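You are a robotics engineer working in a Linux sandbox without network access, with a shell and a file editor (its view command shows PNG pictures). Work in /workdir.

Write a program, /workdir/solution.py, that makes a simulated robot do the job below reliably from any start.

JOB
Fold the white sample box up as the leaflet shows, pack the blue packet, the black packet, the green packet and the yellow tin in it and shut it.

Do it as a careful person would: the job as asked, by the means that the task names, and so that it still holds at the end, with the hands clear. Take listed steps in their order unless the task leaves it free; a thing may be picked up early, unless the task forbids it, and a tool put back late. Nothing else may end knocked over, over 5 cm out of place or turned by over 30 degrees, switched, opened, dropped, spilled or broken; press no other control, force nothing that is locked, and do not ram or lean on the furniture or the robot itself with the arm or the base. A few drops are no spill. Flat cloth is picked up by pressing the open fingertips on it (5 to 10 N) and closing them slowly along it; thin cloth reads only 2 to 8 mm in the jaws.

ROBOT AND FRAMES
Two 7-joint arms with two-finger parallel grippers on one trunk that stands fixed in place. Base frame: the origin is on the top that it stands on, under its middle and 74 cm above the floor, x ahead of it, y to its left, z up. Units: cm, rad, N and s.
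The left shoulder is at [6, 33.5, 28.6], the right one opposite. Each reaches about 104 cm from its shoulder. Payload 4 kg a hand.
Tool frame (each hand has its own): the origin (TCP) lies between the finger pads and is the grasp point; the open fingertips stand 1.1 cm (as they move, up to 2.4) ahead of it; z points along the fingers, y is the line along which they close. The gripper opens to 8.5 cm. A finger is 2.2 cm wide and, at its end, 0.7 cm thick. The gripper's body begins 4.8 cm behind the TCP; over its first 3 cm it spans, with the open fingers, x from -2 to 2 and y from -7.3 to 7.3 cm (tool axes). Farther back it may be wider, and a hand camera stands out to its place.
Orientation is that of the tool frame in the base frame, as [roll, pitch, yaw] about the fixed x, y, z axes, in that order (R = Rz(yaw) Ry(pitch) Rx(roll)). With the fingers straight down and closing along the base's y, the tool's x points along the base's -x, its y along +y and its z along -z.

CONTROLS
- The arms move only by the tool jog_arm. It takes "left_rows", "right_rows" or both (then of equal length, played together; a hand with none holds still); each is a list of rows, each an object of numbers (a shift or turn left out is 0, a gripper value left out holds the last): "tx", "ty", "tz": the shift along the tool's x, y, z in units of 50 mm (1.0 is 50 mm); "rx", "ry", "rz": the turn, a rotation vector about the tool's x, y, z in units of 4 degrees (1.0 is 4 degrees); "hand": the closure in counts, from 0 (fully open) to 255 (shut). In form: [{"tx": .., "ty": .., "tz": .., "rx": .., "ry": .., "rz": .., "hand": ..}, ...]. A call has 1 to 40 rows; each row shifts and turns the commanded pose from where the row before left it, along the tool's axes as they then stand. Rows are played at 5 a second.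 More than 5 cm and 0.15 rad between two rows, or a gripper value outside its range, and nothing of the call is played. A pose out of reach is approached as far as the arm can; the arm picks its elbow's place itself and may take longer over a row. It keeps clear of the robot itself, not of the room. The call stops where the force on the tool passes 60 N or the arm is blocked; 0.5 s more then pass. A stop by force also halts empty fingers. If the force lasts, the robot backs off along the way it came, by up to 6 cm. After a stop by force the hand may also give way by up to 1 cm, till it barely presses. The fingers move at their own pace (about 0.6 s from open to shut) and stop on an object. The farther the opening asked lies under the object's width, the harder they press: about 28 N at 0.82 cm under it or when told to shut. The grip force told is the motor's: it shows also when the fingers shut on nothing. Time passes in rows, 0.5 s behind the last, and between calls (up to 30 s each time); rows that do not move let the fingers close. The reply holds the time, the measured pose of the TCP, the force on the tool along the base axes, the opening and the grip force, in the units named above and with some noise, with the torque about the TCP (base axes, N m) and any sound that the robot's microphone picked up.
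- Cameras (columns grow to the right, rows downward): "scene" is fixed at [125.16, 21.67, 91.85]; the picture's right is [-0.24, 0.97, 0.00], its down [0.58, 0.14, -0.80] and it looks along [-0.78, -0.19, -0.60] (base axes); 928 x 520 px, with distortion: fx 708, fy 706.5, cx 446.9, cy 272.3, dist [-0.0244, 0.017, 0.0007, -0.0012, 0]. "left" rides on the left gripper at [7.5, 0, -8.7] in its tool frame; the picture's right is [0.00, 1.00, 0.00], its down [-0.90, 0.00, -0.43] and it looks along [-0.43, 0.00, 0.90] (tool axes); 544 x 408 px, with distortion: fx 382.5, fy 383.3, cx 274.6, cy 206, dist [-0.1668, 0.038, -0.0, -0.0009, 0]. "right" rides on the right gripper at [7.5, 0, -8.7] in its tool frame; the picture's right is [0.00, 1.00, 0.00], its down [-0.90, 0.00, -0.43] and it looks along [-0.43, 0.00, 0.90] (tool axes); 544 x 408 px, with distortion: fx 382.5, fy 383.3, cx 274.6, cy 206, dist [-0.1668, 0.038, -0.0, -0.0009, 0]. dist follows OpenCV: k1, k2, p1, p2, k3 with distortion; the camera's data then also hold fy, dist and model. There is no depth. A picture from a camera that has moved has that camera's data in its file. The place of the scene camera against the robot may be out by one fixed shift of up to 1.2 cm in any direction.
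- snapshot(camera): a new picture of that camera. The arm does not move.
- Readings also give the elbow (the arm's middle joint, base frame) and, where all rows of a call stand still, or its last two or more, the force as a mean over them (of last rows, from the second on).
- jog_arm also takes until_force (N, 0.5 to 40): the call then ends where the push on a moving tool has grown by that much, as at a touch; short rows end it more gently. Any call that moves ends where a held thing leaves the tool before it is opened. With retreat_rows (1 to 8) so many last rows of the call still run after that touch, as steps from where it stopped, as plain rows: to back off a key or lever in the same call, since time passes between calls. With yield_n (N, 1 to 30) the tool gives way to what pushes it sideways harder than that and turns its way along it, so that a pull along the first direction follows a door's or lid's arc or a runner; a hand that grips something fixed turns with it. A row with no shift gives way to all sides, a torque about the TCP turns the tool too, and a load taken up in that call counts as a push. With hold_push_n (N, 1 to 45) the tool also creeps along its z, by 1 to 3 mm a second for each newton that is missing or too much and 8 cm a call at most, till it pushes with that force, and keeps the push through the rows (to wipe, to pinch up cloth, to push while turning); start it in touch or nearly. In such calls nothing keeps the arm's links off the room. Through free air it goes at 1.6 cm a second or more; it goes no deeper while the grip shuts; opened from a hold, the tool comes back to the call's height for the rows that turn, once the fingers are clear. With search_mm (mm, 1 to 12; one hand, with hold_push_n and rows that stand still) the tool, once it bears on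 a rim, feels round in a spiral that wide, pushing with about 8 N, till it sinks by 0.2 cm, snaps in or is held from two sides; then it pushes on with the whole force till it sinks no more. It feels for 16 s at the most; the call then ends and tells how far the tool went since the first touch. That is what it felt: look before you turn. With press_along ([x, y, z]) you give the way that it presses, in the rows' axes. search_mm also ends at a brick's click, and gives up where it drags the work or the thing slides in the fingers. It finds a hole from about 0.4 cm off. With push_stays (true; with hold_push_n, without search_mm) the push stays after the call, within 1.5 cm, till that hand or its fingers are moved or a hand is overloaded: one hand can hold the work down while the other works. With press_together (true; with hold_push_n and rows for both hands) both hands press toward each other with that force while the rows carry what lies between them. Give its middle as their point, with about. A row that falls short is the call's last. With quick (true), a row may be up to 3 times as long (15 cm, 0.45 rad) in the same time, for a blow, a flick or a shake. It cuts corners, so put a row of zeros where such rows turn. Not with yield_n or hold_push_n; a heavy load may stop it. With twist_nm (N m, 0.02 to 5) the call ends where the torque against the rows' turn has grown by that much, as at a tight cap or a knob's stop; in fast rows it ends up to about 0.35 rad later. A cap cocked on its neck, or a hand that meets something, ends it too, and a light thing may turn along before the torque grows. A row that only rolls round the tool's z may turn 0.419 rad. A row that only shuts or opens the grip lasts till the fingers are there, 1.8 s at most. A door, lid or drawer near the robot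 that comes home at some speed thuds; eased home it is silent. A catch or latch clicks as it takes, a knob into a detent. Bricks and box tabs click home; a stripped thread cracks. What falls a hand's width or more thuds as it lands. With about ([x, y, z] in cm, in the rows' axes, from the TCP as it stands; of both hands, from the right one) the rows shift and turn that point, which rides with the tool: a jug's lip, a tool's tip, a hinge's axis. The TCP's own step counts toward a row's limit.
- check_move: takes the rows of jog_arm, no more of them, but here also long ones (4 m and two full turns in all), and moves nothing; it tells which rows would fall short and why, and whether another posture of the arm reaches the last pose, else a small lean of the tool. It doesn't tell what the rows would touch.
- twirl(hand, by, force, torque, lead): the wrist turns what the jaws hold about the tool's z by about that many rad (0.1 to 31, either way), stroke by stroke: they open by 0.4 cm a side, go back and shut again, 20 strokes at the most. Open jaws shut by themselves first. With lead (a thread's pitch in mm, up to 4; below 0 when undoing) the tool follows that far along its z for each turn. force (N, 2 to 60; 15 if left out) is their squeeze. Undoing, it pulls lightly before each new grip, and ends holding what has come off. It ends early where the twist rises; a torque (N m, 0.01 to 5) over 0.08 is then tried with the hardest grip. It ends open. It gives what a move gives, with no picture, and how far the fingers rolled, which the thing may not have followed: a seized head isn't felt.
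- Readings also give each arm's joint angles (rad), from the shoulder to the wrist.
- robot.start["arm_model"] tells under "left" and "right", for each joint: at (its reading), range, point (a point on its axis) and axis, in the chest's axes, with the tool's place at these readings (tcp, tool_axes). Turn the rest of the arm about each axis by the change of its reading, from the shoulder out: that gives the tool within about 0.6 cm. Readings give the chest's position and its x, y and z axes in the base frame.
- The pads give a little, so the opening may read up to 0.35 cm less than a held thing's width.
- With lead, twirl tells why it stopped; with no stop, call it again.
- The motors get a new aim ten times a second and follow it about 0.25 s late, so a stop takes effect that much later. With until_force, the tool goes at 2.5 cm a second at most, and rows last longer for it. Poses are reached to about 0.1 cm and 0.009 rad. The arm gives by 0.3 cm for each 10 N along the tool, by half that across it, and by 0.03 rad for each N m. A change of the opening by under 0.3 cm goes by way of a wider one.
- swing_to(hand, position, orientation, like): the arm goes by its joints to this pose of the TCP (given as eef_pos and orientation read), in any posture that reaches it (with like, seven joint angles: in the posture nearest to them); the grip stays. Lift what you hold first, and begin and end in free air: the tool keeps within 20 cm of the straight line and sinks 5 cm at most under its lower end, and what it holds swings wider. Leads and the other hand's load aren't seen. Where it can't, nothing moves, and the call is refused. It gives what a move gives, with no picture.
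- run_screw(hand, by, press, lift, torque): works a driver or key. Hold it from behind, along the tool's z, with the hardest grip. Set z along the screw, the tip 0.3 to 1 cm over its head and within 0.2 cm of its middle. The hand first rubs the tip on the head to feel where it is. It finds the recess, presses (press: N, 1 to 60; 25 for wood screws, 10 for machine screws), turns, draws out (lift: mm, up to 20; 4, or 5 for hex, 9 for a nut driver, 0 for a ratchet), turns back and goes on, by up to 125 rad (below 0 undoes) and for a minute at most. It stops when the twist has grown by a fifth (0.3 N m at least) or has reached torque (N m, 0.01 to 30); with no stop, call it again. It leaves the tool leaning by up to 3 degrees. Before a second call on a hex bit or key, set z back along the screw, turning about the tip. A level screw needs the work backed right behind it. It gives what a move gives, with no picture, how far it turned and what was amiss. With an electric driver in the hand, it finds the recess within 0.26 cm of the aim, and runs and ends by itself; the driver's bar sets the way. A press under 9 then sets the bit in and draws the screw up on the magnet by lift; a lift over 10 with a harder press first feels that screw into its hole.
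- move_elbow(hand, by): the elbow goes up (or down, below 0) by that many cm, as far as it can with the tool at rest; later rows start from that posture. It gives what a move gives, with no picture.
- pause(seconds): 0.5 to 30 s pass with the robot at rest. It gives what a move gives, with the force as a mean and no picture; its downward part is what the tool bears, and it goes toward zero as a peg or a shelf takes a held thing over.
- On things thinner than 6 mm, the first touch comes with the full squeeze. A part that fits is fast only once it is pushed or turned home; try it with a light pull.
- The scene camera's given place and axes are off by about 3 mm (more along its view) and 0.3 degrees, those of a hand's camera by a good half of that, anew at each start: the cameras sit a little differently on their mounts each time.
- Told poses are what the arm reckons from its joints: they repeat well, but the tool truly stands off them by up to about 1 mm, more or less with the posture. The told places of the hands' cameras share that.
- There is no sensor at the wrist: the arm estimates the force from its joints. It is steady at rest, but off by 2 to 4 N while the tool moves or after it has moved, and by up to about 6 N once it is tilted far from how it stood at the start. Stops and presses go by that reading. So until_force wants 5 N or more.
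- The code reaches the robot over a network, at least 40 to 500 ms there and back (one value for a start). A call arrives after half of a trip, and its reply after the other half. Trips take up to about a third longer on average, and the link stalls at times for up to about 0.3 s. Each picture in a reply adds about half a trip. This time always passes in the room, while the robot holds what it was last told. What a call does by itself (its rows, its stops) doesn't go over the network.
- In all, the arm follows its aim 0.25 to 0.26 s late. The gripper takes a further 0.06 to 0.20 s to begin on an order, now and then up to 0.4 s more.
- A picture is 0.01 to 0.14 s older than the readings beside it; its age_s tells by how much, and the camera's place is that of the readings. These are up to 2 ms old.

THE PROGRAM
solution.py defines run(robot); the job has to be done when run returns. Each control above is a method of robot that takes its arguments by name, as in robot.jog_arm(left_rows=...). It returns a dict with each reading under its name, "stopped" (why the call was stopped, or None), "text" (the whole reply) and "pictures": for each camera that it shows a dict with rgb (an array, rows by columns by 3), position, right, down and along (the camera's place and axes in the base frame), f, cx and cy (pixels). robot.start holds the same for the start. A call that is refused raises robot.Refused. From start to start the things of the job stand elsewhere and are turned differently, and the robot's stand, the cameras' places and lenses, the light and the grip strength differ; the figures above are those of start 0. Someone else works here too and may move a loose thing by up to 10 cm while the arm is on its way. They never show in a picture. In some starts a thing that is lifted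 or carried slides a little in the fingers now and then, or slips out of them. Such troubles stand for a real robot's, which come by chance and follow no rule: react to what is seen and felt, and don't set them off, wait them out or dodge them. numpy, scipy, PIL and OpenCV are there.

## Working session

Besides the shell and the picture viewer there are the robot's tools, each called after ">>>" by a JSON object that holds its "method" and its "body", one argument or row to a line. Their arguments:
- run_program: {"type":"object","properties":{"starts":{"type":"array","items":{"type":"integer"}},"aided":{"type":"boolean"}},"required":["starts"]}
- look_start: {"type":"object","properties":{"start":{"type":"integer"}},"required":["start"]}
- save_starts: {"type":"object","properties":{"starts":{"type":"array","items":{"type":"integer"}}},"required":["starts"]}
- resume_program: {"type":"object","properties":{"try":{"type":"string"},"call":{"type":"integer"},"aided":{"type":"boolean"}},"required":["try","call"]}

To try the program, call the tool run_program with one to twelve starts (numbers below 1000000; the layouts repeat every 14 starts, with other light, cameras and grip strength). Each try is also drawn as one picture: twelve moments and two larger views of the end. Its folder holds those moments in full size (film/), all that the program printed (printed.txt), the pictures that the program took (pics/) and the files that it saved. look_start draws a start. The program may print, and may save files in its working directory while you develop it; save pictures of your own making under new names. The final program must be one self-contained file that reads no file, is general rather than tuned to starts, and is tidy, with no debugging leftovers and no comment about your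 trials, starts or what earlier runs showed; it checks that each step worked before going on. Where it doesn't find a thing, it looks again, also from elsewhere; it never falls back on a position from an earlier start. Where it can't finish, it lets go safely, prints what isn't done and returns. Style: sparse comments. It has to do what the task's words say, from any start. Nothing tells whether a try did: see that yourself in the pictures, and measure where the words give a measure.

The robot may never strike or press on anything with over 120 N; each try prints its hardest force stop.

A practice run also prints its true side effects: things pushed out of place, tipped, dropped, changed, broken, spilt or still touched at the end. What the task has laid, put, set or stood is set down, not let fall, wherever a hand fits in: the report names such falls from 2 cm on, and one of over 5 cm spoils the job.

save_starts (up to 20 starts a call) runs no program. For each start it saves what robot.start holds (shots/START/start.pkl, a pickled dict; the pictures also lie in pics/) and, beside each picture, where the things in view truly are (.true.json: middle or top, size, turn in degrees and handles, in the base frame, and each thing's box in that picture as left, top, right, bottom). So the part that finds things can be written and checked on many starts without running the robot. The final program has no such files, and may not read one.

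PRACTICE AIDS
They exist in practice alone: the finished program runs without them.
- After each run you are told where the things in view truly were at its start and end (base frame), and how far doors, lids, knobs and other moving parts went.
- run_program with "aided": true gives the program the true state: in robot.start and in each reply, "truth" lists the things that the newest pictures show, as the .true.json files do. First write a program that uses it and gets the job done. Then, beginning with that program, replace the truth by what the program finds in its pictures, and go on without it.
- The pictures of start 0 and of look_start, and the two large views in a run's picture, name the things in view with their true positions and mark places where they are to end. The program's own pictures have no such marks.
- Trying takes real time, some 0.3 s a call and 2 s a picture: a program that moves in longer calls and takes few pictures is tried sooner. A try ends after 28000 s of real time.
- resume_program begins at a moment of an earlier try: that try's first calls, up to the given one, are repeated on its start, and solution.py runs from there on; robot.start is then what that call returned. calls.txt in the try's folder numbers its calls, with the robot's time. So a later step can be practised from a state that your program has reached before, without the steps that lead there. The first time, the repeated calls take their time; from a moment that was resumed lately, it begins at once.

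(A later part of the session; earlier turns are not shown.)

```bash
cd /workdir; cat src/c_model.py; cat dev/build.sh; cat src/dbg.py
```

```text
# ---------------------------------------------------------------- the box and the things

# The box's frame: origin in the middle of its floor, x across, -y to the front wall, +y to the lid.
CARD = .3
SIGNS = (-1, 1)


def strip(y0, y1, half):
    return [(-half, y0), (half, y0), (half, y1), (-half, y1)]


def mirrored(outline, sx, sy=1):
    return [(sx * x, sy * y) for x, y in outline]


# name: parent, direction away from the hinge, the hinge's distance along it, outline on the flat blank
PANELS = {
    'floor': (None, Y, 0, strip(-7.66, 7.66, 8.65)),
    'front': ('floor', -Y, 7.66, strip(-7.66, -12.78, 8.79)),
    'top': ('front', -Y, 12.78, strip(-12.78, -13.43, 8.4)),
    'inner': ('top', -Y, 13.43, strip(-13.43, -18.45, 8.15)),
    'back': ('floor', Y, 7.66, strip(7.66, 12.77, 8.7)),
    'lid': ('back', Y, 12.77, strip(12.77, 27.04, 8.19)),
    'flap': ('lid', Y, 27.04, [(-7.7, 27.04), (7.7, 27.04), (6.5, 31.25), (-6.5, 31.25)]),
    **{('side', s): ('floor', s * X, 8.65, mirrored([(8.65, -7.35), (13.74, -7.35), (13.74, 7.35), (8.65, 7.35)], s))
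       for s in SIGNS},
    **{('ear', s, t): (('side', s), t * Y, 7.33,
                       mirrored([(8.95, 7.33), (13.55, 7.33), (13.55, 11.3), (12.55, 13.26), (8.95, 13.26)], s, t))
       for s in SIGNS for t in SIGNS},
    **{('wing', s): ('lid', s * X, 8.19, mirrored([(8.19, 13.4), (9.2, 13.6), (10.4, 14.8), (11.5, 16.3), (12.4, 18),
                                                    (12.4, 24.6), (8.19, 26.3)], s)) for s in SIGNS},
}
# name: length, width, height
THINGS = {'blue packet': (7, 3.6, 1.9), 'black packet': (6.6, 3, 1.7), 'green packet': (5.2, 4, 1.9),
          'yellow tin': (4.8, 4.8, 1.8)}
SLOTS = {'blue packet': (-3.2, -2.1), 'black packet': (3.4, 3.45), 'green packet': (3.1, -3), 'yellow tin': (-2.5, 4.35)}


def panels(angles):
    """Each panel's mid-plane outline and inner normal in the box's frame."""
    frames, out = {None: (np.eye(3), np.zeros(3))}, {}
    for name, (parent, away, distance, outline) in PANELS.items():
        R, t = frames[parent]
        hinge, Q = away * distance + CARD / 2 * Z, spin(np.cross(away, Z), np.radians(angles.get(name, 0)))
        R, t = frames[name] = R @ Q, t + R @ (hinge - Q @ hinge)
        out[name] = np.c_[outline, np.full(len(outline), CARD / 2)] @ R.T + t, R[:, 2]
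    return out


def edge_points(outline, spacing):
    return np.concatenate([np.linspace(a, b, int(norm(b - a) / spacing) + 1, endpoint=False)
                           for a, b in zip(outline, np.roll(outline, -1, 0))])


def box_points(angles, spacing=2.5):
    """Points on the edges of all panels and within the large ones."""
    shape = panels(angles)
    outlines = [mid for mid, _ in shape.values()]
    outlines += [(shape[k][0] + shape[k][0].mean(0)) / 2 for k in ('floor', 'lid')]
    points = np.concatenate([edge_points(outline, spacing) for outline in outlines])
    return points[np.unique(np.round(points / spacing * 2), axis=0, return_index=True)[1]]


def box_middle(angles):
    return np.mean([mid.mean(0) for mid, _ in panels(angles).values()], 0) * [1, 1, 0] + 2 * Y


def from_thing(name, place, points):
    """Distance across the table from a thing's outline."""
    p, half = abs(to_local(place, points)[..., :2]), np.array(THINGS[name][:2]) / 2
    if 'tin' in name:
        return norm(p) - half[0]
    return norm(np.maximum(p - half, 0)) + np.minimum((p - half).max(-1), 0)


def footprint(name):
    a, b = np.array(THINGS[name][:2]) / 2
    if 'tin' in name:
        return np.array([a * polar(t) for t in range(0, 360, 20)])
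    return np.array([(-a, -b), (a, -b), (a, b), (-a, b)])


def base_outline(name):
    return edge_points(footprint(name), 1) @ np.eye(2, 3)


def solid(name, place):
    outline = footprint(name)
    return to_base(place, np.concatenate([np.c_[outline, np.full(len(outline), z)] for z in (0, THINGS[name][2])]))

# build.sh [final | RESUME STOP]
cd /workdir/src
cat a_base.py b_rig.py c_model.py d_vision.py e_steps.py f_plan.py g_job.py > ../solution.py
if [ "$1" != final ]; then cat dbg.py >> ../solution.py; echo "RESUME, STOP, VERBOSE = ${1:-None}, ${2:-None}, ${3:-None}" >> ../solution.py; fi
python3 -m py_compile ../solution.py; rm -rf ../__pycache__


# ======== development only
import pickle, time, os, traceback, builtins
np.set_printoptions(precision=2, suppress=True, linewidth=170)
TRUTH, NCALL, JOB, T0 = {}, [0], [None], time.time()
def log(*a):
    with open('log.txt', 'a') as f: builtins.print(*a, file=f)
def print(*a): log('##', ' '.join(map(str, a))[:110])
SHORT = {('side',-1):'left side',('side',1):'right side','front':'front wall','top':'wall top','inner':'inner wall','back':'back wall','lid':'lid','flap':'flap'}
def nm(k): return k if isinstance(k, str) else k[0][0] + ''.join('-+'[x > 0] for x in k[1:])
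_call = Rig.call
def call(self, control, **kw):
    NCALL[0] += 1
    if control == 'swing_to': log('     swing', NCALL[0], kw['hand'], self.joints(kw['hand']))
    r = _call(self, control, **kw)
    if r.get('truth') and r.get('pictures'):
        self.fresh = {t['name'].replace('white sample box ', ''): t for t in r['truth']}; TRUTH.update(self.fresh)
    extra = [l for l in r['text'].split('\n') if l and not l.startswith(('left_', 'right_', 'clock', 'chest', 'left joints allow', 'right joints allow', 'taken', 'stops so far'))]
    if extra and control != 'move_elbow' and 'left the tool' not in extra[0]: log('     >>', NCALL[0], control, ' | '.join(extra).split('; the commanded')[0][:150])
    return r
Rig.call = call
def true_place():
    t = TRUTH.get('inside')
    if t: return np.r_[(np.array(t['top']) - to_base((0, 0, t['yaw']), (0, .17, 0)))[:2], t['yaw']]
def state(job):
    s = 'at %s' % np.round(np.r_[job.place[:2], wrap(job.place[2])], 1); tp = true_place()
    if tp is not None: s += ' err %s %.1f' % (to_local(tp, job.place * [1, 1, 0])[:2], wrap(job.place[2] - tp[2]))
    return s
def true_angles(skip=()):
    return ' '.join('%s=%.0f' % (''.join(w[0] for w in k.split()) + ('ng' if 'wing' in k else ''), v['now']) for k, v in sorted(TRUTH.items()) if 'now' in v and abs(v['now']) > 1 and not any(w in k for w in skip))
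def wrapm(cls, name, before=None, after=None):
    f = getattr(cls, name)
    def g(self, *a, **k):
        if before: before(self, *a, **k)
        r = f(self, *a, **k)
        if after: after(self, r, *a, **k)
        return r
    setattr(cls, name, g)
def stamp(j): return '[%d %.0fs %.0fr]' % (NCALL[0], j.rig.reading['clock'], time.time() - T0)
KEEP = []
_init = View.__init__
def vinit(self, camera, picture, bodies, room=None):
    self.raw = (camera, picture, bodies); _init(self, camera, picture, bodies, room)
View.__init__ = vinit
def looked(j, r, focus=None, loose=(), *a, **k):
    if loose or box_match(j.views, *j.box)[0] < .9: log('   look', state(j), 'm%.2f' % box_match(j.views, *j.box)[0], 'n%d' % len(j.views), *['%s=%d' % (nm(n), j.angles.get(n, 0)) for n in loose], '|', true_angles(('ear', 'side') if 'front' in j.angles or 'inner' in j.angles else ()) if loose else '')
    pickle.dump(([v.raw for v in j.views], j.place, j.angles, loose, dict(TRUTH), j.whites), open('look%03d.pkl' % NCALL[0], 'wb'))
def save(j):
    pickle.dump(dict(room=j.rig.room.__dict__, place=j.place, angles=j.angles, things=j.things, packed=j.packed, whites=j.whites, glare=j.glare, views=[v.raw for v in j.views], todo=[s.name for g in j.groups for s in g]), open('state%03d.pkl' % NCALL[0], 'wb'))
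def therr(j, n): return '' if n not in TRUTH or n not in j.things else 'err %s' % (j.things[n][:2] - TRUTH[n]['centre'][:2])
wrapm(Job, 'look_at_box', None, looked)
wrapm(Job, 'advance', save)
wrapm(Job, 'map_room', None, lambda j, r, vs: pickle.dump(([v.raw for v in vs], j.place, j.things, j.whites), open('survey.pkl', 'wb')))
wrapm(Job, 'survey', None, lambda j, r: log(stamp(j), 'survey', state(j), *['%s %s' % (n[:3], np.round(p).astype(int)) for n, p in j.things.items()]))
wrapm(Job, 'fold', lambda j, c: log(stamp(j), 'FOLD', nm(c.step.name), c.hand, c.step.works.index(c.work), c.work.helpers.index(c.helper)))
wrapm(Job, 'slide', lambda j, h, w, p: log(stamp(j), 'SLIDE', h, np.round(w.poses[0][0]), w.drawback, 'to', np.round(np.r_[p[-1][:2], wrap(p[-1][2])], 1), len(p)))
wrapm(Job, 'carry', lambda j, n, h, g, t, l=0: log(stamp(j), 'PACK' if l else 'PARK', n, h, 'db%.1f' % g.drawback, np.round(j.things[n]), '->', np.round(t), therr(j, n)))
wrapm(Job, 'drag', lambda j, n, h, g, t: log(stamp(j), 'DRAG', n, h, 'db%.1f' % g.drawback, np.round(j.things[n]), '->', np.round(t)))
wrapm(Job, 'find', None, lambda j, r, n: log('   found', n, np.round(j.things[n]), therr(j, n)))
wrapm(Job, 'box_stayed', None, lambda j, r, h: log('   hover', r, state(j)) if not r else None)
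wrapm(Act, 'bears', None, lambda a, r, p, d: log('   settle %.2f bears %.2f' % (displaced(a.held_at, a.place), r)))
wrapm(Rig, 'press', None, lambda g, r, h, t, f: log('   press', h, 'F', np.round(g.reading[h + '_force']), 'miss', g.pose(h)[0] - t[0]) if abs(g.reading[h + '_force'][2] - f) > 6 else 0)
SHOTS = []
def wound(g, r, h):
    d = g.joints(h) - posture(h, *g.pose(h))
    if abs(d[0]) > 1.3: log('     wound', NCALL[0], h, g.joints(h), g.pose(h)[0])
wrapm(Rig, 'straighten', None, wound)
def verbose(act, hand):
    if not VERBOSE or JOB[0].last.name not in VERBOSE[0]: return
    g = act.rig; p = to_local(act.place, g.pose(hand)[0]); B = spin(Z, np.radians(act.place[2]))
    s = '%s p %s lag %s F %s gap %.2f' % (hand[0], p, g.lag(hand) @ B, np.round(g.reading[hand + '_force'] @ B), g.gap(hand))
    line = [f.line for f in traceback.extract_stack() if f.name in ('perform', 'lock', 'experiment')][-1]
    if len(VERBOSE) > 4 and not any(w in line for w in VERBOSE[4]): return log('     ', NCALL[0], line[:24], s)
    pic = g.picture('scene'); v = View('scene', pic, {}); u = v.project(to_base(act.place, (0, -8 if JOB[0].last.name == 'front' else 16 if JOB[0].last.name == 'back' else 3, 8))).astype(int)
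    im = cv2.getRectSubPix(np.asarray(pic['rgb']), (300, 225), (float(u[0]), float(u[1])))
    tag = line[line.find('['):].replace("'", '').split(',')[0] if '[' in line else line[4:14]
    SHOTS.append(cv2.putText(im.copy(), tag, (3, 14), 0, .5, (255, 0, 0), 1))
    cv2.imwrite('shots%d.png' % ((len(SHOTS) - 1) // 16), np.vstack([np.hstack((SHOTS[(len(SHOTS) - 1) // 16 * 16:] + [0 * im] * 16)[i:i + 4]) for i in range(0, 16, 4)])[..., ::-1])
    tp = true_place()
    log('     ', NCALL[0], tag, s, '|', true_angles(VERBOSE[1]), '|', to_local(act.place, tp * [1, 1, 0])[:2], '%.0f' % wrap(tp[2] - act.place[2]))
wrapm(Act, 'work', None, lambda a, r, *k: verbose(a, a.worker))
wrapm(Act, 'help', None, lambda a, r, *k: verbose(a, OTHER[a.worker]))
_survey = Job.survey
def survey(self):
    JOB[0] = self
    global RESUME
    if isinstance(RESUME, list):
        def when(r): return float(open('/workdir/runs/%s/calls.txt' % r[0]).read().split('\n')[r[1] - 1].split()[1])
        RESUME = '/workdir/runs/%s/state%03d.pkl' % min(RESUME, key=lambda r: abs(when(r) - self.rig.reading['clock']))
        log(RESUME)
    if RESUME:
        d = pickle.load(open(RESUME, 'rb')); room = Room.__new__(Room); room.__dict__.update(d['room'])
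        self.rig.room, self.planner = room, Planner(room)
        self.place, self.angles, self.things, self.packed, self.whites = (d[k] for k in ('place', 'angles', 'things', 'packed', 'whites'))
        self.glare = d.get('glare', Counter())
        self.views = [View(*raw, room) for raw in d['views']]
        for v in self.views: v.balance(*self.whites[v.camera])
        self.groups = [g for g in ([s for s in g if s.name in d['todo'] + ['back'] * ('back' not in self.angles)] for g in self.groups) if g]
        NCALL[0] = int(RESUME[-7:-4]); self.surveyed = True
        if VERBOSE and len(VERBOSE) > 3: stay = Job.box_stayed; Job.box_stayed = lambda j, h: (stay(j, h), setattr(j, 'place', j.place + to_base((0, 0, j.place[2]), VERBOSE[3])))[0]
    else: _survey(self)
Job.survey = survey
_adv = Job.advance
def adv(self):
    if STOP and STOP not in [s.name for g in self.groups for s in g] or VERBOSE and self.planner.doubts.total() >= VERBOSE[2]: save(self); self.groups = []; return True
    return _adv(self)
Job.advance = adv
_rinit = Rig.__init__
def rinit(self, robot):
    if 'left_eef_pos' not in robot.start: robot.start.update(robot.pause(seconds=.5)); NCALL[0] += 1
    _rinit(self, robot)
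Rig.__init__ = rinit
_run = run
def run(robot):
    try: _run(robot)
    except Exception: log(traceback.format_exc()); raise
    log('END', '%.0fr' % (time.time() - T0), true_angles())
```

```bash
cd /workdir; cat src/g_job.py
```

```text
# ---------------------------------------------------------------- the job

SURVEY = ((30, 22, -150), (42, 14, -90), (27, 15, -10), (56, 36, 0), (36, 46, 80), (46, 10, 30))
MOST_SETBACKS = 8
HOLDING = 28
RESTS = ((40, 40), (32, 22), (30, 56), (55, 45), (14, 63))
Load = namedtuple('Load', 'name grasp gap source level')


class Act:
    """Plays a step's stretches at the box's place."""

    def __init__(self, rig, choice, place, angles):
        self.rig, self.worker, self.other, self.angles = rig, choice.hand, choice.helper, angles
        self.place, self.held_at = place, place

    def work(self, poses, step=1.):
        self.rig.go(self.worker, placed(self.place, poses), step)

    def help(self, poses, step=1.):
        self.rig.go(OTHER[self.worker], placed(self.held_at, poses), step)

    def hold(self):
        self.rig.press(OTHER[self.worker], placed(self.held_at, self.other['press'])[1], HOLDING)

    def settle_on(self, pose, out):
        """Corrects the box's place by where the pressing fingers really meet its edge."""
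        for _ in range(4):
            miss = (to_local(self.place, self.rig.pose(self.worker)[0]) - pose[0]) @ out
            if abs(miss) < .08:
                break
            self.place = self.place + to_base((0, 0, self.place[2]), miss * out)
            need(displaced(self.place, self.held_at) < 1.6, 'the blank gives way')
            self.work([pose], .4)

    def bears(self, pose, direction):
        """Share of the intended push that meets resistance."""
        direction = to_base((0, 0, self.place[2]), direction)
        intended = self.rig.give(self.worker) @ placed(self.place, [pose])[0][3]
        return self.rig.lag(self.worker) @ direction / (intended @ direction)


class Job:
    def __init__(self, robot):
        self.rig, self.groups = Rig(robot), all_steps()
        self.place, self.angles, self.things, self.packed = None, {}, {}, {}
        self.whites, self.glare, self.views, self.surveyed = {}, Counter(), [], False
        self.planner = self.rechecked = self.last = self.load = None

    @property
    def box(self):
        return self.place, self.angles

    @property
    def height(self):
        return max(box_points(self.angles)[:, 2].max() + 4, 9)

    # ---- looking

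    def shoot(self, camera):
        view = View(camera, self.rig.picture(camera), {h: self.rig.body(h) for h in HANDS}, self.rig.room)
        if camera in self.whites:
            view.balance(*self.whites[camera])
        return view

    def tour(self, height):
        views = []
        for k in range(len(SURVEY)):
            goals = {}
            for hand, (x, y, azimuth) in zip(HANDS, (SURVEY[k], SURVEY[k - 2])):
                camera_side = np.r_[polar(azimuth * SIDE[hand]), 0]
                goals[hand] = np.array([x, y * SIDE[hand], height]), facing(-Z, camera_side), OPEN
            self.rig.travel(goals, height)
            views += [self.shoot(camera) for camera in HANDS + ('scene',) * (k in (1, 4))]
        return views

    def survey(self):
        views = []
        for height in (40, 36, 44):
            views += self.tour(height)
            for camera in HANDS + ('scene',):
                own = [v for v in views if v.camera == camera]
                self.whites[camera] = guess_white(own)
                self.glare[camera] = np.mean([v.burnt.all(-1).mean() for v in own])
            for view in views:
                view.balance(*self.whites[view.camera])
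            self.place = find_box(views, {})
            roomy = Room(views, self.place, {}).roomy
            found = {name: find_thing(views, name, self.box, roomy) for name in THINGS}
            self.things = {name: place for name, (place, quality) in found.items() if quality > .3}
            seen = box_match(views, *self.box)[0] > .75
            if seen and len(self.things) == len(THINGS):
                break
        need(seen, 'the flat box was not found')
        need(len(self.things) == len(THINGS), 'not found: ' + ', '.join(set(THINGS) - set(self.things)))
        self.rig.room = Room(views, self.place, self.things)
        self.planner = Planner(self.rig.room)
        self.look_at_box((0, 6), count=2)
        self.map_room(views + self.views)
        self.surveyed = True

    def map_room(self, views):
        """Looks straight down past the nearest tall things, to learn how much of the space before them is free."""
        wanted = (norm(GROUND[..., :2] - self.place[:2]) < 36) & (from_columns(GROUND) > 5) & (GROUND[..., 0] > 2)
        for left in range(3, -1, -1):
            room = self.rig.room = self.planner.room = Room(views, self.place, self.things)
            tall = GROUND[wanted & room.solid[..., 11]]
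            if not left or not len(tall):
                break
            spot = tall[(norm(tall[:, :2] - self.place[:2]) - tall[:, 0] / 2).argmin()]
            wanted &= norm(GROUND - spot) > 12
            try:
                views.append(self.look(spot, spot + 10 * np.array([X, Y, -X, -Y]), height=52, tilts=(21, 14)))
            except Trouble as trouble:
                print('Setback:', trouble)

    def bring(self, goals, poses=(), sight=None, height=0):
        """Moves hands to their goals; an idle one waits clear of the coming poses and of a line of sight."""
        if len(goals) == 1:
            (hand, goal), = goals.items()
            idle = OTHER[hand]
            busy = np.array([balls(hand, *pose[:2], OPEN)[0] for pose in (goal, *poses)])

            def clearance(pose):
                own = balls(idle, *pose[:2], OPEN)[0]
                seen = 99 if sight is None else (norm(own[:, None] - sight) - RADII[:, None]).min() - 3
                return min(apart(own, busy).min(), seen, 8) - norm(pose[0] - now[0]) / 100
            now = self.rig.pose(idle)
            rests = [(np.array([x, y * SIDE[idle], 38.]), facing(-Z, np.array([x - 6, (y - 33.5) * SIDE[idle], 0])))
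                     for x, y in RESTS]
            rest = max(rests + [now] * int(now[0][2] > 28), key=clearance)
            goals = goals if rest is now else {**goals, idle: rest}
        self.rig.travel(goals, max(height, self.height))

    def look(self, focus, around, earlier=(), height=40, tilts=(18, 4, -10), toward=None):
        """A picture from above, from another side than the earlier ones."""
        def liking(hand, pose):
            p, R = self.rig.pose(hand)
            alike = max((view.axes[0] @ pose[1][:, 1] for view in earlier), default=0)
            effort = norm(pose[0] - p) / 40 + abs(posture(hand, *pose[:2])[6] - self.rig.joints(hand)[6]) / 2
            return (toward(pose[1][:, 0]) if toward else 0) - effort - 2.5 * max(alike, -.3) - 30 * self.glare[hand]
        hand, pose = self.planner.viewpoint(focus, height, tilts, liking)
        self.bring({hand: pose}, sight=np.concatenate([around + (pose[0] - around) * u for u in (.1, .35, .6, .85)]))
        return self.shoot(hand)

    def look_at_box(self, focus=(0, 0), loose=(), shapes=(), count=1, **manner):
        """Measures the box's place and the hinges named in loose, and tells its shape from the other ones given."""
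        def fit(place):
            fits = [fit_box(views, place, angles) for angles in (self.angles, *shapes)]
            best = max(fits, key=lambda fit: fit[2] + 4 * (fit is fits[0]))
            place, angles, _ = fit_box(views, *best[:2], loose, .4) if loose else best
            return box_match(views, place, angles)[0], place, angles

        views = []
        for _ in range(count + 2):
            views.append(self.look(to_base(self.place, (*focus, 0)), to_base(self.place, box_points(self.angles, 8)),
                                   views, toward=lambda side: abs(side[:2] @ polar(self.place[2])), **manner))
            if len(views) < count:
                continue
            best = fit(self.place)
            if best[0] < .85:
                near = norm(GROUND[..., :2] - self.place[:2]) < 16
                moved = fit(find_box(views, best[2], near, self.place[2] + np.arange(-60, 61, 5)))
                best = moved if moved[0] > best[0] + .05 else best
            if best[0] >= .85:
                break
        need(best[0] > .75, 'the box does not look as it should')
        self.place, self.angles, self.views = *best[1:], views
        for name, at in self.things.items():
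            if in_view(views, name, at) and fit_thing(views, name, at, self.box)[1] < .3:
                self.find(name)

    def find(self, name):
        """Looks for a thing near its last place, then all over the table."""
        last, views = self.things[name] * [1, 1, 0], []
        ring = last + 10 * np.array([X, Y, -X, -Y])
        for attempt in range(4):
            views += [self.look(last, ring, views)] if attempt < 2 else self.tour(40)
            place, quality = find_thing(views, name, self.box, self.rig.room.roomy & (
                norm(GROUND - last) < (22 if attempt < 2 else 200)))
            if quality > (.5, .3, .45, .45)[attempt]:
                self.things[name] = place
                return
        raise Trouble(f'the {name} is not to be found')

    def box_stayed(self, hand):
        """A hovering hand's picture can only raise a doubt, which a look from above then settles."""
        near, before = [self.shoot(hand)], self.place
        share = box_match(near, *self.box)[0]
        other = fit_box(near, *self.box, step=1.5)[0]
        if share > .6 and (displaced(before, other) < 1.4 or box_match(near, other, self.angles)[0] < share + .08):
            return True
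        if self.rechecked is not None and displaced(before, self.rechecked) < .7:
            return True
        self.look_at_box((0, 6))
        self.rechecked = before
        return False

    # ---- moving things

    def others(self, name):
        packed = {other: np.r_[to_base(self.place, at * [1, 1, 0])[:2], at[2] + self.place[2]]
                  for other, at in self.packed.items()}
        return {other: at for other, at in {**self.things, **packed}.items() if other != name}

    def obstacles(self, name):
        box = to_base(self.place, box_points(self.angles, 1))
        walls = [box[box[:, 2] * u > .9] * [1, 1, u] for u in (1, .8, .6, .4, .2)]
        tops = [edge_points(np.array_split(solid(other, at), 2)[1], .7)
                for other, at in self.others(name).items()]
        return cKDTree(np.concatenate(walls + tops))

    def carry(self, name, hand, grasp, target, level=0.):
        """Picks a thing up and sets it down at target. False if it was not where it had been seen."""
        rig, source = self.rig, self.things[name]

        def at(place, z, gap=None):
            return placed(place, [(grasp.p + z * Z, grasp.R, gap)])[0]
        self.planner.failed_moves.append((hand, grasp, source))
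        self.bring({hand: at(source, 7, grasp.opening)}, [at(source, 0), at((source + target) / 2, 7), at(target, 0)])
        seen, quality = fit_thing([self.shoot(hand)], name, source, self.box)
        seen[2] = source[2] + wrap(2 * (seen[2] - source[2])) / 2
        if quality < .3 or norm(seen[:2] - source[:2]) > 1.5 or abs(seen[2] - source[2]) > 15:
            self.find(name)
            return False
        on_card = CARD * on_grid([to_base(self.place, mid) for mid, _ in panels(self.angles).values()])
        lying = from_grid(on_card, seen[None])[0]
        rig.go(hand, [at(seen, 7)], 2)
        rig.lower(hand, at(seen, lying))
        held = rig.grip(hand, grasp.width - 1)
        need(held > grasp.width - .7, f'the {name} is not between the fingers')
        rig.carrying, self.things[name] = hand, seen
        self.load = Load(name, grasp, held, seen, lying)
        self.set_down(target, level)
        self.planner.failed_moves.pop()
        return True

    def still_held(self):
        hand = self.rig.carrying
        if self.rig.gap(hand) > self.load.gap - .4 and self.rig.reading[hand + '_gripper_force'] > 8:
            return True
        self.things[self.load.name] = np.r_[self.rig.pose(hand)[0][:2], self.load.source[2]]
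        self.rig.carrying = None
        return False

    def set_down(self, place, level):
        rig, hand, (name, grasp, *_) = self.rig, self.rig.carrying, self.load
        pose = placed(place, [(grasp.p + level * Z, grasp.R, None)])[0]
        rig.travel({hand: raised(pose, 7)}, 12.5)
        need(self.still_held(), f'the {name} slipped out')
        for _ in range(2):
            if rig.pose(hand)[0][2] > pose[0][2] + .8:
                rig.play({hand: [pose]}, .5, until_force=8)
        need(self.still_held(), f'the {name} slipped out')
        need(rig.pose(hand)[0][2] < pose[0][2] + 1.2, f'the {name} does not go down')
        rig.grip(hand, max(grasp.width, self.load.gap) + .8)
        rig.carrying, self.things[name] = None, place
        rig.rise(hand, self.height + 1)

    def drag(self, name, hand, touch, target):
        """Draws a thing over the table, with the fingertips on its top."""
        rig, source = self.rig, self.things[name]
        start, end = (placed(at, [(touch.p, touch.R, touch.opening)])[0] for at in (source, target))
        self.planner.failed_moves.append((hand, touch, source))
        self.bring({hand: raised(start, 7)}, [start, end])
        rig.lower(hand, raised(start, .5))
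        rig.press(hand, start, 12)
        rig.play({hand: [(rig.aim[hand][0] + target - source, end[1])]}, .5, until_force=20)
        rig.rise(hand, self.height + 1)
        self.things[name] = target
        self.find(name)

    def clearings(self, name):
        """Places that a thing can be dragged to and then grasped at, and their merits."""
        room, source = self.rig.room, self.things[name]
        targets = source + [(*length * polar(a), 0) for a in range(0, 360, 20) for length in (4, 7, 10)]
        outline = spread(base_outline(name), np.linspace(source, targets, 7).reshape(-1, 3))
        box = cKDTree(to_base(self.place, box_points(self.angles, 1))[:, :2])
        free = np.min([room.free(outline), from_columns(outline), box.query(outline[..., :2])[0],
                       from_grid(room.inland, outline) - 1,
                       *(from_thing(*other, outline) for other in self.others(name).items())], (0, 2)).reshape(7, -1)
        merits = (self.planner.graspable(name, targets, self.obstacles(name)) + free[-1].clip(max=4) / 2
                  - norm(targets - source) / 8)
        good = free.min(0) > min(free[0, 0] - .1, .8)
        return targets[good], merits[good]

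    def spots(self, name, zones=()):
        """Free places for a thing on the table, and their merits. zones: points to keep off, most urgent first."""
        room, radius = self.rig.room, norm(footprint(name)).max()
        zones = [to_base(self.place, box_points(self.angles, 2)), *zones]
        points = GROUND[::2, ::2].reshape(-1, 3)
        points = points[(from_grid(room.inland, points) > 3.5) & (room.free(points) > radius + 2)
                        & (from_columns(points) > radius + 3)]
        spare = np.min([from_thing(*other, points) - radius for other in self.others(name).items()], 0).clip(max=5)
        away = np.array([cKDTree(zone[:, :2]).query(points[:, :2])[0] - radius for zone in zones])
        line = np.linspace(self.things[name] * [1, 1, 0], points, 12)[2:-2] + 14 * Z
        barred = np.minimum(room.free(line), from_columns(line)).min(0) < 4
        merits = (4 * np.cumprod(away > 1.5, 0).mean(0) + 3 * (away.min(0) > 1.5) + np.clip(away.min(0), 0, 9) / 4
                  + spare / 3 + np.minimum(from_grid(room.inland, points), 7) / 3
                  + np.minimum(room.free(points), from_columns(points)).clip(max=10) / 4
                  - np.maximum(12 - points[:, 0], 0) / 3 - norm(points[:, :2] - self.things[name][:2]) / 40 - 5 * barred)
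        good = (spare > 1) & (away[:2].min(0) > 1.2)
        yaws = np.arange(0, 360, 30)
        return (points[good, None] + yaws[:, None] * Z).reshape(-1, 3), merits[good].repeat(len(yaws))

    def park(self, name, spots, merits):
        """Moves a thing to one of the spots or, where it lies badly for a grasp, into the open first."""
        for action, holds, targets, worst in ((self.carry, grasps, (spots, merits), 4),
                                              (self.drag, touches, self.clearings(name), np.inf),
                                              (self.carry, grasps, (spots, merits), np.inf)):
            move = self.planner.transfer(holds(name), self.things[name], *targets, self.obstacles(name), worst)
            if move:
                action(name, *move)
                return
        raise Trouble(f'no hand can move the {name}')

    def slots(self, name):
        """Places for a thing in the box, and their merits."""
        local = np.array([(*SLOTS[name], yaw) for yaw in (90, 270)] + list(itertools.product(
            np.arange(-6, 6.1, .5), np.arange(-5, 5.1, .5), range(0, 360, 90))))
        outline = base_outline(name)
        inside = (abs(spread(outline, local)[..., :2] - (0, .55)) < (7.8, 6.45)).all((1, 2))
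        places = np.c_[to_base(self.place, local * [1, 1, 0])[:, :2], local[:, 2] + self.place[2]]
        spare = np.min([from_thing(*other, spread(outline, places)).min(1) for other in self.others(name).items()], 0)
        merits = (4 * np.minimum(spare, .5) - 1.5 * norm(local[:, :2] - SLOTS[name])
                  - 3 * (local[:, 2] % 180 == 0) * ('tin' not in name))
        return places[inside & (spare > .1)], merits[inside & (spare > .1)]

    def pack(self, name):
        slots, merits = self.slots(name)
        obstacles = self.obstacles(name)
        need(len(slots), f'there is no room for the {name}')
        move = self.planner.transfer(grasps(name), self.things[name], slots, merits, obstacles, 2.6)
        if not move:  # it goes first to where a hand that reaches into the box can take it
            best, (spots, merits) = slots[np.argsort(-merits)[:8]], self.spots(name)
            return self.park(name, spots, merits + 2 * self.planner.graspable(name, spots, obstacles, best))
        if not self.carry(name, *move, CARD):
            return False
        self.look_at_box()
        place = self.things[name] = fit_thing(self.views, name, self.things[name], self.box, .2, [0])[0]
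        corners = to_local(self.place, solid(name, place))[:, :2]
        need((abs(corners) < (8.8, 8)).all(), f'the {name} is not in the box')
        if (abs(corners - (0, 1)) > (8, 7.2)).any():  # the lid's flap or a wing would land on it
            return False
        self.packed[name] = np.r_[to_local(self.place, place * [1, 1, 0])[:2], self.things.pop(name)[2] - self.place[2]]
        return True

    def in_the_way(self, points, places):
        hits = touching(self.things, points, places)
        return [name for name, hit in zip(self.things, hits.any(0)) if hit]

    def relocate(self):
        """Slides the box some way toward a better place, or first puts aside what lies in its path."""
        path, held, options = self.planner.relocation(self.groups, *self.box, self.things)
        points = box_points(self.angles, 2)
        blocked = touching(self.things, points, path).any(1)
        free = np.argmax(blocked[1:]) if blocked[1:].any() else len(path) - 1
        runs = np.minimum(np.cumprod(held, 0).sum(0) - 1, min(free, 10) if is_flat(self.angles) else free)
        if free < min(3, len(path) - 1):
            name = self.in_the_way(points, path[free + 1][None])[0]
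            return self.park(name, *self.spots(name, spread(points, path[free + 1:])))
        best = np.argmax([run - 2 * way.drawback - 9 * (run < 1) - self.planner.doubts[hand, way.foot]
                          for run, (way, hand) in zip(runs, options)])
        (way, hand), path = options[best], path[:runs[best] + 1]
        self.slide(hand, way, path)

    def slide(self, hand, way, path):
        rig = self.rig
        self.bring({hand: placed(self.place, [way.hover])[0]}, [placed(at, way['take'])[0] for at in path[::2]])
        if not self.box_stayed(hand):
            return
        rig.go(hand, placed(self.place, [way.hover]), 2)
        rig.lower(hand, placed(self.place, way['take'])[0])
        rig.go(hand, placed(self.place, way['hold'] * 3), .5)
        path = np.r_[[self.place], ndimage.uniform_filter1d(path, 3, 0)[1:-1], path[-1:]]
        try:
            rig.go(hand, [placed(at, way['hold'])[0] for at in path], 1, .06)
        finally:
            p, R = rig.pose(hand)
            self.place = min(path, key=lambda at: norm(to_base(at, way['hold'][0][0]) - p)
                             + 10 * norm(turn_between(to_base(at, p, way['hold'][0][1])[1], R)))
        rig.go(hand, placed(self.place, way['take'] * 3 + [way.hover]), 2)
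        self.look_at_box((0, 6))

    # ---- folding

    def fold(self, choice):
        step, ways = choice.step, {OTHER[choice.hand]: choice.helper, choice.hand: choice.work}
        ways = {hand: way for hand, way in ways.items() if way}
        zone = np.concatenate([step.sweep(self.angles)] + [way.low() for way in ways.values()])
        for name in self.in_the_way(zone, self.place[None]):
            return self.park(name, *self.spots(name, [to_base(self.place, zone)]))
        self.bring({hand: placed(self.place, [way.hover])[0] for hand, way in ways.items()},
                   placed(self.place, choice.work.keys))
        if not self.box_stayed(choice.hand):
            return False
        self.planner.doubts[choice] += 1
        self.last = step
        for hand, way in ways.items():
            self.rig.go(hand, placed(self.place, [way.hover]), 2)
            self.rig.lower(hand, placed(self.place, way.poses[:1])[0])
        step.perform(Act(self.rig, choice, *self.box), choice.work)
        self.rig.disentangle(self.height, list(reversed(ways)))
        before, self.angles = self.angles, {**self.angles, **step.goal}
        self.look_at_box(step.focus, [step.name], [{**before, **shape} for shape in [{}] + step.halfway],
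                         step.looks, **step.manner)
        need(step.reached(self.angles), f'the fold stands at only {self.angles[step.name]} degrees')
        return True

    def unload(self):
        """A load goes back to where it lay, else to a free spot."""
        rig, hand, (name, grasp, _, place, level) = self.rig, self.rig.carrying, self.load
        spots, merits = self.spots(name)
        merits = merits + self.planner.can_hold(hand, grasp, grasp.width + .8, spots, self.obstacles(name))
        for _ in range(4):
            with suppress(Trouble):
                return self.still_held() and self.set_down(place, level)
            merits[norm(spots[:, :2] - place[:2]) < 10] = -np.inf
            if not rig.carrying or not np.isfinite(merits).any():
                break
            place, level = spots[merits.argmax()], 0
        rig.carrying = None

    def let_go(self):
        rig = self.rig
        rig.wait(.5)
        if rig.carrying:
            self.unload()
        for hand in HANDS:
            rig.aim[hand] = rig.pose(hand)
            if rig.pose(hand)[0][2] < 25:
                rig.play({hand: [(*rig.aim[hand], min(rig.gap(hand) + 1.2, OPEN))] * 3})
        rig.disentangle(self.height + 3)

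    def advance(self):
        steps = self.groups[0]
        choice = self.planner.choose(steps, *self.box)
        if not choice:
            return self.relocate()
        if self.pack(choice.step.name) if isinstance(choice.step, Pack) else self.fold(choice):
            self.tick_off(choice.step)
            return True

    def tick_off(self, step):
        self.angles = {**self.angles, **step.goal}
        self.groups[0].remove(step)
        self.groups = [group for group in self.groups if group]

    def take_stock(self):
        """After a setback: how far has the last fold come?"""
        step = self.last
        if not step or step not in self.groups[0]:
            return self.look_at_box((0, 4), count=2)
        flat = {name: 0 for name in step.goal}
        self.look_at_box(step.focus, [step.name], [{**self.angles, **shape} for shape in (flat, step.goal, *step.halfway)], 2,
                         **step.manner)
        if step.shows and step.reached(self.angles):
            self.tick_off(step)
            return True
        self.last = self.groups[0][self.groups[0].index(step)] = step.remedy(self.angles)

    def withdraw(self):
        self.let_go()
        self.rig.travel({hand: ready(hand) for hand in HANDS}, self.height)

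    def run(self):
        setbacks, idle, upset = 0, 0, False
        while self.groups:
            need(idle < 20, 'the work makes no headway')
            try:
                if upset:
                    self.withdraw()
                if not self.surveyed:
                    self.survey()
                done = upset and self.take_stock() or self.advance()
                setbacks, idle, upset = (0, 0, False) if done else (setbacks, idle + 1, False)
            except Trouble as trouble:
                print('Setback:', trouble)
                setbacks, upset = setbacks + 1, True
                need(setbacks < MOST_SETBACKS, trouble)


def run(robot):
    job = Job(robot)
    try:
        job.run()
        print('The box is folded, packed and shut.')
    except Trouble as trouble:
        print(f'Stopped, as {trouble}. Not done:', ', '.join(str(step.name) for group in job.groups for step in group))
    try:
        job.withdraw()
    except Trouble as trouble:
        print('The hands could not draw back all the way:', trouble)
```

```bash
cd /workdir; cat src/b_rig.py; grep -n "" runs/061_start158/log.txt | sed -n '/FOLD back/,$p' | cut -c1-220 | head -70
```

```text
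# ---------------------------------------------------------------- moving the arms

SHORT_OF = 'out of reach'


class Rig:
    """Moves the hands along ways: lists of (position, axes[, gap[, force to exert]]) in the base frame."""

    def __init__(self, robot):
        self.robot, self.room, self.heard = robot, None, ''
        self.reading = robot.start
        self.aim = {h: self.pose(h) for h in HANDS}
        self.carrying = self.barred = None

    def call(self, control, **arguments):
        try:
            reply = getattr(self.robot, control)(**arguments)
        except self.robot.Refused as refusal:
            raise Trouble(f'{control} was refused: {refusal}')
        if 'left_eef_pos' in reply:
            self.reading = reply
        self.heard += ''.join(line for line in reply['text'].split('\n') if 'heard' in line)
        return reply

    def pose(self, hand):
        return (np.array(self.reading[hand + '_eef_pos'], float),
                Rotation.from_euler('xyz', self.reading[hand + '_orientation']).as_matrix())

    def joints(self, hand):
        return JOINT_SIGNS[hand] * self.reading[hand + '_joint angles']

    def gap(self, hand):
        return float(np.clip(self.reading[hand + '_finger_gap'], 0, OPEN))

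    def body(self, hand):
        return balls(hand, *self.pose(hand), self.gap(hand))[0]

    def give(self, hand):
        """The tool's compliance matrix, cm per N."""
        p, R, joints = forward(hand, self.joints(hand))
        J = np.array([np.cross(axis, p - point) for point, axis in joints]).T
        return J / JOINT_STIFFNESS @ J.T + R * TOOL_GIVE @ R.T

    def lag(self, hand):
        return self.aim[hand][0] - self.pose(hand)[0]

    def wait(self, seconds):
        self.call('pause', seconds=seconds)

    def picture(self, camera):
        return self.call('snapshot', camera=camera)['pictures'][camera]

    def rows(self, ways, step, turn):
        rows, at = {h: [] for h in ways}, {h: self.aim[h] for h in ways}
        for k in range(max(map(len, ways.values()))):
            goals = {h: way[min(k, len(way) - 1)] for h, way in ways.items()}
            n = int(max(max(norm(g[0] - at[h][0]) / step, norm(turn_between(at[h][1], g[1])) / turn)
                        for h, g in goals.items())) + 1
            for h, goal in goals.items():
                p, R = at[h]
                shift, rotation = (goal[0] - p) / n, turn_between(R, goal[1]) / n
                for _ in range(n):
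                    values = np.r_[R.T @ shift / 5, np.degrees(rotation) / 4].tolist()
                    row = dict(zip(('tx', 'ty', 'tz', 'rx', 'ry', 'rz'), values))
                    if len(goal) > 2 and goal[2] is not None:
                        row['hand'] = float(np.clip(255 * (1 - goal[2] / OPEN), 0, 255))
                    rows[h].append(row)
                    R = R @ Rotation.from_rotvec(rotation).as_matrix()
                at[h] = goal[:2]
        return rows, at

    def play(self, ways, step=4.5, turn=.145, **options):
        """Returns why the move stopped early, or None."""
        ways = {h: [(w[0] + self.give(h) @ w[3], *w[1:3]) if len(w) > 3 else w for w in way]
                for h, way in ways.items()}
        rows, ends = self.rows(ways, step, turn)
        for i in range(0, len(next(iter(rows.values()))), 40):
            reply = self.call('jog_arm', **{h + '_rows': r[i:i + 40] for h, r in rows.items()}, **options)
            stop = reply['stopped']
            if not stop and SHORT_OF in reply['text']:
                stop = SHORT_OF
            if stop:
                self.aim.update({h: self.pose(h) for h in ways})
                return stop
        self.aim.update(ends)
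        return None

    def go(self, hand, way, step=1., turn=.12):
        """Follow a way to its end; a card that leaves the fingers only interrupts it."""
        for _ in range(20):
            stop = self.play({hand: way}, step, turn)
            if not stop or 'left the tool' not in stop:
                break
            p = self.pose(hand)[0]
            way = way[min(int(np.argmin([norm(w[0] - p) for w in way])) + 1, len(way) - 1):]
        need(not stop, f'the {hand} hand stopped: {stop}')

    def grip(self, hand, gap):
        self.go(hand, [(*self.aim[hand], gap)] * 3)
        return self.gap(hand)

    def press(self, hand, touch, force):
        """Bear down at a pose, deeper or less deep till the arm gives as it does under that force."""
        force = min(force, 3 / self.give(hand)[2, 2])  # an arm that lags by more counts as blocked
        for _ in range(3):
            self.go(hand, [(*touch[:3], -force * Z)], .4)
            miss = self.pose(hand)[0][2] - touch[0][2]
            if abs(miss) < .1 * force * self.give(hand)[2, 2]:
                return
            touch = (touch[0] + np.clip(miss, -.4, .4) * Z, *touch[1:])

    def lower(self, hand, goal):
        """Descend by feel."""
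        self.aim[hand] = self.pose(hand)
        stop = self.play({hand: [goal]}, .5, until_force=12)
        need(not stop, f'the {hand} hand met something on its way down')

    def rise(self, hand, height):
        p, R = self.pose(hand)
        if p[2] < height - .5:
            top = np.r_[p[:2], height]
            self.go(hand, [(p, R), (within_reach(hand, top, R), R)], 3)

    def disentangle(self, height, hands=HANDS):
        """Raise the hands; where one is hemmed in, the higher one steps away from what is nearest."""
        for hand in list(hands) * 4:
            try:
                self.rise(hand, height)
            except Trouble:
                mover = max(hands, key=lambda h: self.pose(h)[0][2] + 3 * (h == hand))
                p, R = self.aim[mover] = self.pose(mover)
                steps = p + [np.r_[3 * polar(a), 1] for a in range(0, 360, 30)]
                centres, free = self.leeway(mover, steps, np.array([R] * len(steps)), self.gap(mover))
                free = np.minimum(free, apart(centres, self.body(OTHER[mover])[None]))
                self.play({mover: [(steps[free.argmax()], R)]}, 1, until_force=15)

    def route(self, hand, start, goal, height, roll, straight):
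        """Up, over and down, unwinding the wrist the way that its limit allows."""
        ends = [(within_reach(hand, np.r_[p[:2], max(p[2], height)], R), R) for p, R in (start, goal[:2])]
        qa, qb = (posture(hand, *end) for end in ends)
        qa[6] += 2 * np.pi * np.round((roll - qa[6]) / (2 * np.pi))
        n = int(max(norm(ends[1][0] - ends[0][0]) / 3.6, abs(qb - qa).max() / .115)) + 2
        u = np.linspace(0, 1, n)[:, None]
        p, R, _ = forward(hand, qa + (qb - qa) * u)
        line = ends[0][0] + (ends[1][0] - ends[0][0]) * u
        p = line if straight else np.c_[p[:, :2], line[:, 2]]
        up, fall = (np.linspace(a, b, int(norm(b - a) / 4.2) + 2)
                    for a, b in ((start[0], ends[0][0]), (ends[1][0], goal[0])))
        p = np.r_[up[1:-1], p, fall[1:]]
        R = np.array([start[1]] * (len(up) - 2) + list(R) + [goal[1]] * (len(fall) - 1))
        return np.r_[within_reach(hand, p[:-1], R[:-1]), p[-1:]], R

    def leeway(self, hand, p, R, gap):
        centres, q = balls(hand, p, R, gap)
        room = self.room.clearance(centres) if self.room else 9
        return centres, np.minimum(room, joint_margin(q) + 2)

    def travel(self, goals, height=9.):
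        """Bring hands to their goals through free air. What falls short is planned anew, around that posture."""
        self.barred = {h: np.zeros((0, 7)) for h in HANDS}
        for attempt in range(5):
            for ways in self.plan(goals, height, attempt):
                self.aim.update({h: self.pose(h) for h in ways})
                stop = self.play(ways)
                if stop:
                    break
            if stop != SHORT_OF:
                break
            for hand, way in ways.items():
                if attempt and f'{hand} hand {SHORT_OF}' in self.reading['text']:
                    q = np.array([posture(hand, p, R) for p, R, _ in way])
                    reached = norm(q - posture(hand, *self.pose(hand))).argmin()
                    self.barred[hand] = np.r_[self.barred[hand], q[reached + 2:reached + 3]]
                self.straighten(hand)
        need(not stop, f'the arms stopped on their way: {stop}')
        for hand in goals:
            self.straighten(hand)

    def plan(self, goals, height, attempt):
        """The legs of a journey, on which an idle hand is moved aside if need be."""
        best, orders = None, list(leg_orders(goals))
        orders = orders[-2:] if attempt > 1 else orders
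        for detours, legs in itertools.product((0, 150), orders):
            if best and best[0] > (1.2 if detours else 2):
                break
            plan = self.plan_legs(legs, height, detours, max(attempt - 2, 0))
            if best is None or plan[0] > best[0] + .3 * (best[0] > 0):
                best = plan
        need(best[0] > -.5, 'no free way for the arms')
        return best[1]

    def routes(self, hand, start, goal, height, roll, detours, variant):
        """Direct ways, ever higher, then ways by postures ever farther off them. A load goes straight if it can."""
        levels = [height] + [z for z in (16, 24, 32, 40) if z > height]
        direct = itertools.product(levels[-variant:], {False, hand == self.carrying})
        for level, straight in sorted(direct, key=lambda way: way[0] - 14 * way[1]):
            yield self.route(hand, start, goal, level, roll, straight)
        random = np.random.default_rng(variant)
        qa, qb = posture(hand, *start), posture(hand, *goal[:2])
        qa[6] = roll
        for scatter in np.linspace(.3, .9, detours):
            level = random.choice(levels)
            p, R, _ = forward(hand, qa + random.random() * (qb - qa) + scatter * random.normal(size=7) * [1, .5, 0, 1, 1, 1, .3])
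            via = np.r_[p[:2], np.clip(p[2], max(level, 16), 50)], R
            if R[2, 2] < -.4 and self.leeway(hand, via[0][None], R[None], OPEN)[1][0] > 2:
                there = self.route(hand, start, via, level, roll, False)
                onward = self.route(hand, via, goal, level, posture(hand, *via)[6], False)
                yield map(np.concatenate, zip(there, onward))

    def plan_legs(self, legs, height, detours, variant):
        at = {h: self.pose(h) for h in HANDS}
        roll = {h: self.joints(h)[6] for h in HANDS}
        gaps = {h: self.gap(h) for h in HANDS}
        worst, plan = 9, []
        for leg in legs:
            ways, swept = {}, {h: balls(h, *at[h], gaps[h])[0][None] for h in HANDS}
            for h, goal in leg.items():
                gap = goal[2] if len(goal) > 2 else None
                gaps[h] = gaps[h] if gap is None else gap
                options = []
                for p, R in self.routes(h, at[h], goal, height, roll[h], detours, variant):
                    centres, free = self.leeway(h, p, R, gaps[h])
                    free = min(free.min() + 3 - np.clip(min(free[0], free[-1]), 0, 3), 3)
                    if len(leg) == 1:
                        free = min(free, passing(centres, swept[OTHER[h]]))
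                    if (norm(posture(h, p, R)[:, None] - self.barred[h]) < .12).any():
                        free = min(free, -.3)
                    options.append((free, p, R, centres))
                    if free >= 2.4:
                        break
                free, p, R, swept[h] = max(options, key=lambda option: option[0])
                ways[h] = [(a, b, gap if a[2] >= min(height, p[-1, 2]) - .1 else None) for a, b in zip(p, R)]
                worst, at[h], roll[h] = min(worst, free), goal[:2], posture(h, *goal[:2])[6]
            worst = min(worst, passing(*swept.values()))
            plan.append(ways)
        return worst, plan

    def straighten(self, hand):
        """Bring an elbow that has drifted, or a shoulder that has wound up, back to where the plans expect it."""
        p, R = self.pose(hand)
        q = posture(hand, p, R)
        if norm(self.body(hand)[HAND_BALLS + 3] - self.reading[hand + '_elbow']) > 6 and abs(q[6]) < 2.9:
            self.call('move_elbow', hand=hand, by=20)
        if abs(self.joints(hand)[0] - q[0]) > 1.3 and abs(q[6]) < 3 and p[2] > 25 and hand != self.carrying:
            centres, free = self.leeway(hand, *forward(hand, np.linspace(self.joints(hand), q, 12))[:2], OPEN)
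            if min(free.min(), apart(centres, self.body(OTHER[hand])[None]).min()) > 2.5:
                with suppress(Trouble):
                    self.call('swing_to', hand=hand, position=p.tolist(), like=(JOINT_SIGNS[hand] * q).tolist(),
                              orientation=list(self.reading[hand + '_orientation']))
        self.aim[hand] = self.pose(hand)


def within_reach(hand, p, R):
    v = p - WRIST * R[..., 2] - SHOULDER[hand]
    reach = np.sqrt(np.maximum(np.where(p[..., 2] > 12, 71, 73) ** 2 - v[..., 2] ** 2, 1))
    return p - v * [1, 1, 0] * np.maximum(1 - reach / norm(v[..., :2]), 0)[..., None]


def passing(a, b):
    """How well two moving arms clear each other. A lack counts little, as the robot keeps them from touching."""
    steps = np.arange(max(len(a), len(b)))
    between = apart(*(centres[np.minimum(steps, len(centres) - 1)] for centres in (a, b)))
    between = between.min() - max(min(between[0], between[-1], 6) - 2.5, 0)
    return max(between, between / 50)


def ready(hand):
    return np.array([40., 40 * SIDE[hand], 38]), facing(-Z, X)


def leg_orders(goals):
    yield [goals]
    if len(goals) == 2:
        for h in HANDS:
            yield [{h: goals[h]}, {OTHER[h]: goals[OTHER[h]]}]
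    for h in goals:
        aside = {OTHER[h]: ready(OTHER[h])}
        rest = [{OTHER[h]: goals[OTHER[h]]}] if len(goals) == 2 else []
        yield [{**aside, h: goals[h]}] + rest
        yield [aside, {h: goals[h]}] + rest

53:[436 1235s 1442r] FOLD back right 0 0
54:   look at [ 45.4 -22.9 155.8] err [ 0.04 -0.14] 0.8 m0.96 n1 back=20 | bw=23 fw=89 iw=93 llwng=96 lf=58 rlwng=95 wt=84
55:[452 1274s 1485r] FOLD lid right 0 0
56:   look at [ 44.7 -24.2 156.9] err [0.3  0.12] 0.9 m0.94 n2 lid=57 | bw=50 fw=90 iw=97 llwng=94 l=55 lf=31 rlwng=94 wt=82
57:## Setback: the fold stands at only 57 degrees
58:   look at [ 44.8 -24.2 156.1] err [0.31 0.06] 0.1 m0.86 n2 lid=48 | bw=50 fw=90 iw=97 llwng=94 l=55 lf=31 rlwng=94 wt=82
59:[491 1373s 1576r] FOLD lid right 0 0
60:   look at [ 44.2 -25.8 157.7] err [0.21 0.18] 1.7 m0.94 n2 lid=58 | bw=49 fw=90 iw=99 llwng=94 l=56 lf=23 rlwng=93 wt=80
61:## Setback: the fold stands at only 58 degrees
62:   look at [ 44.2 -25.7 156.8] err [0.32 0.06] 0.8 m0.85 n2 lid=48 | bw=50 fw=90 iw=99 llwng=94 l=56 lf=23 rlwng=93 wt=80
63:[530 1471s 1663r] FOLD lid right 0 0
64:   look at [ 43.7 -27.4 158.3] err [0.05 0.19] 1.3 m0.91 n2 lid=61 | bw=49 fw=90 iw=101 llwng=93 l=56 lf=22 rlwng=94 wt=78
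65:## Setback: the fold stands at only 61 degrees
66:   look at [ 43.6 -27.2 158. ] err [0.29 0.07] 1.0 m0.89 n3 lid=53 | bw=51 fw=90 iw=101 llwng=93 l=56 lf=22 rlwng=94 wt=78
67:[572 1580s 1775r] FOLD lid right 0 0
68:   look at [ 43.2 -28.9 161.6] err [0.24 0.3 ] 3.6 m0.90 n2 lid=61 | bw=49 fw=90 iw=102 llwng=92 l=56 lf=21 rlwng=92 wt=77
69:## Setback: the fold stands at only 61 degrees
70:   look at [ 43.3 -28.6 159.9] err [ 0.27 -0.08] 1.9 m0.85 n2 lid=53 | bw=51 fw=90 iw=102 llwng=92 l=56 lf=21 rlwng=92 wt=77
71:[610 1679s 1866r] FOLD lid right 0 0
72:   look at [ 43.8 -28.1 160.2] err [0.25 0.14] 0.2 m0.92 n2 lid=56 | bw=51 fw=90 iw=103 llwng=91 l=55 lf=77 rlwng=91 wt=76
73:## Setback: the fold stands at only 56 degrees
74:   look at [ 43.7 -28.4 161.5] err [0.24 0.42] 1.5 m0.88 n2 lid=58 | bw=51 fw=90 iw=103 llwng=91 l=55 lf=77 rlwng=91 wt=76
75:[650 1778s 1959r] FOLD lid right 0 0
76:   look at [ 43.8 -30.2 161.3] err [-0.13  0.26] 0.3 m0.90 n2 lid=59 | bw=48 fw=90 iw=104 llwng=89 l=56 lf=24 rlwng=90 wt=75
77:## Setback: the fold stands at only 59 degrees
78:   look at [ 43.8 -30.  161.3] err [-0.07  0.01] 0.3 m0.87 n2 lid=55 | bw=51 fw=90 iw=104 llwng=89 l=56 lf=24 rlwng=90 wt=75
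79:[688 1876s 2073r] SLIDE right [-9.  0.  5.] 0.0 to [  31.8  -34.  -138.7] 7
80:## Setback: the box does not look as it should
81:   look at [  32.6  -34.2 -139.3] err [-0.39  0.77] -0.3 m0.90 n2 lid=42 | bw=40 fw=90 iw=104 llwng=88 l=54 lf=27 rlwng=90 wt=75
82:[709 1943s 2136r] FOLD lid right 0 1
83:   look at [  37.6  -37.8 -134.5] err [ 0.   -0.01] -2.5 m0.85 n2 lid=57 | bw=53 fw=90 iw=105 llwng=94 l=56 lf=36 rlwng=90 wt=74
84:## Setback: the fold stands at only 57 degrees
85:## Stopped, as the fold stands at only 57 degrees. Not done: lid
86:END 2243r bw=53 fw=90 iw=105 lbe=88 lfe=90 llwng=94 ls=91 l=56 lf=36 rbe=88 rfe=90 rlwng=90 rs=91 wt=74
```

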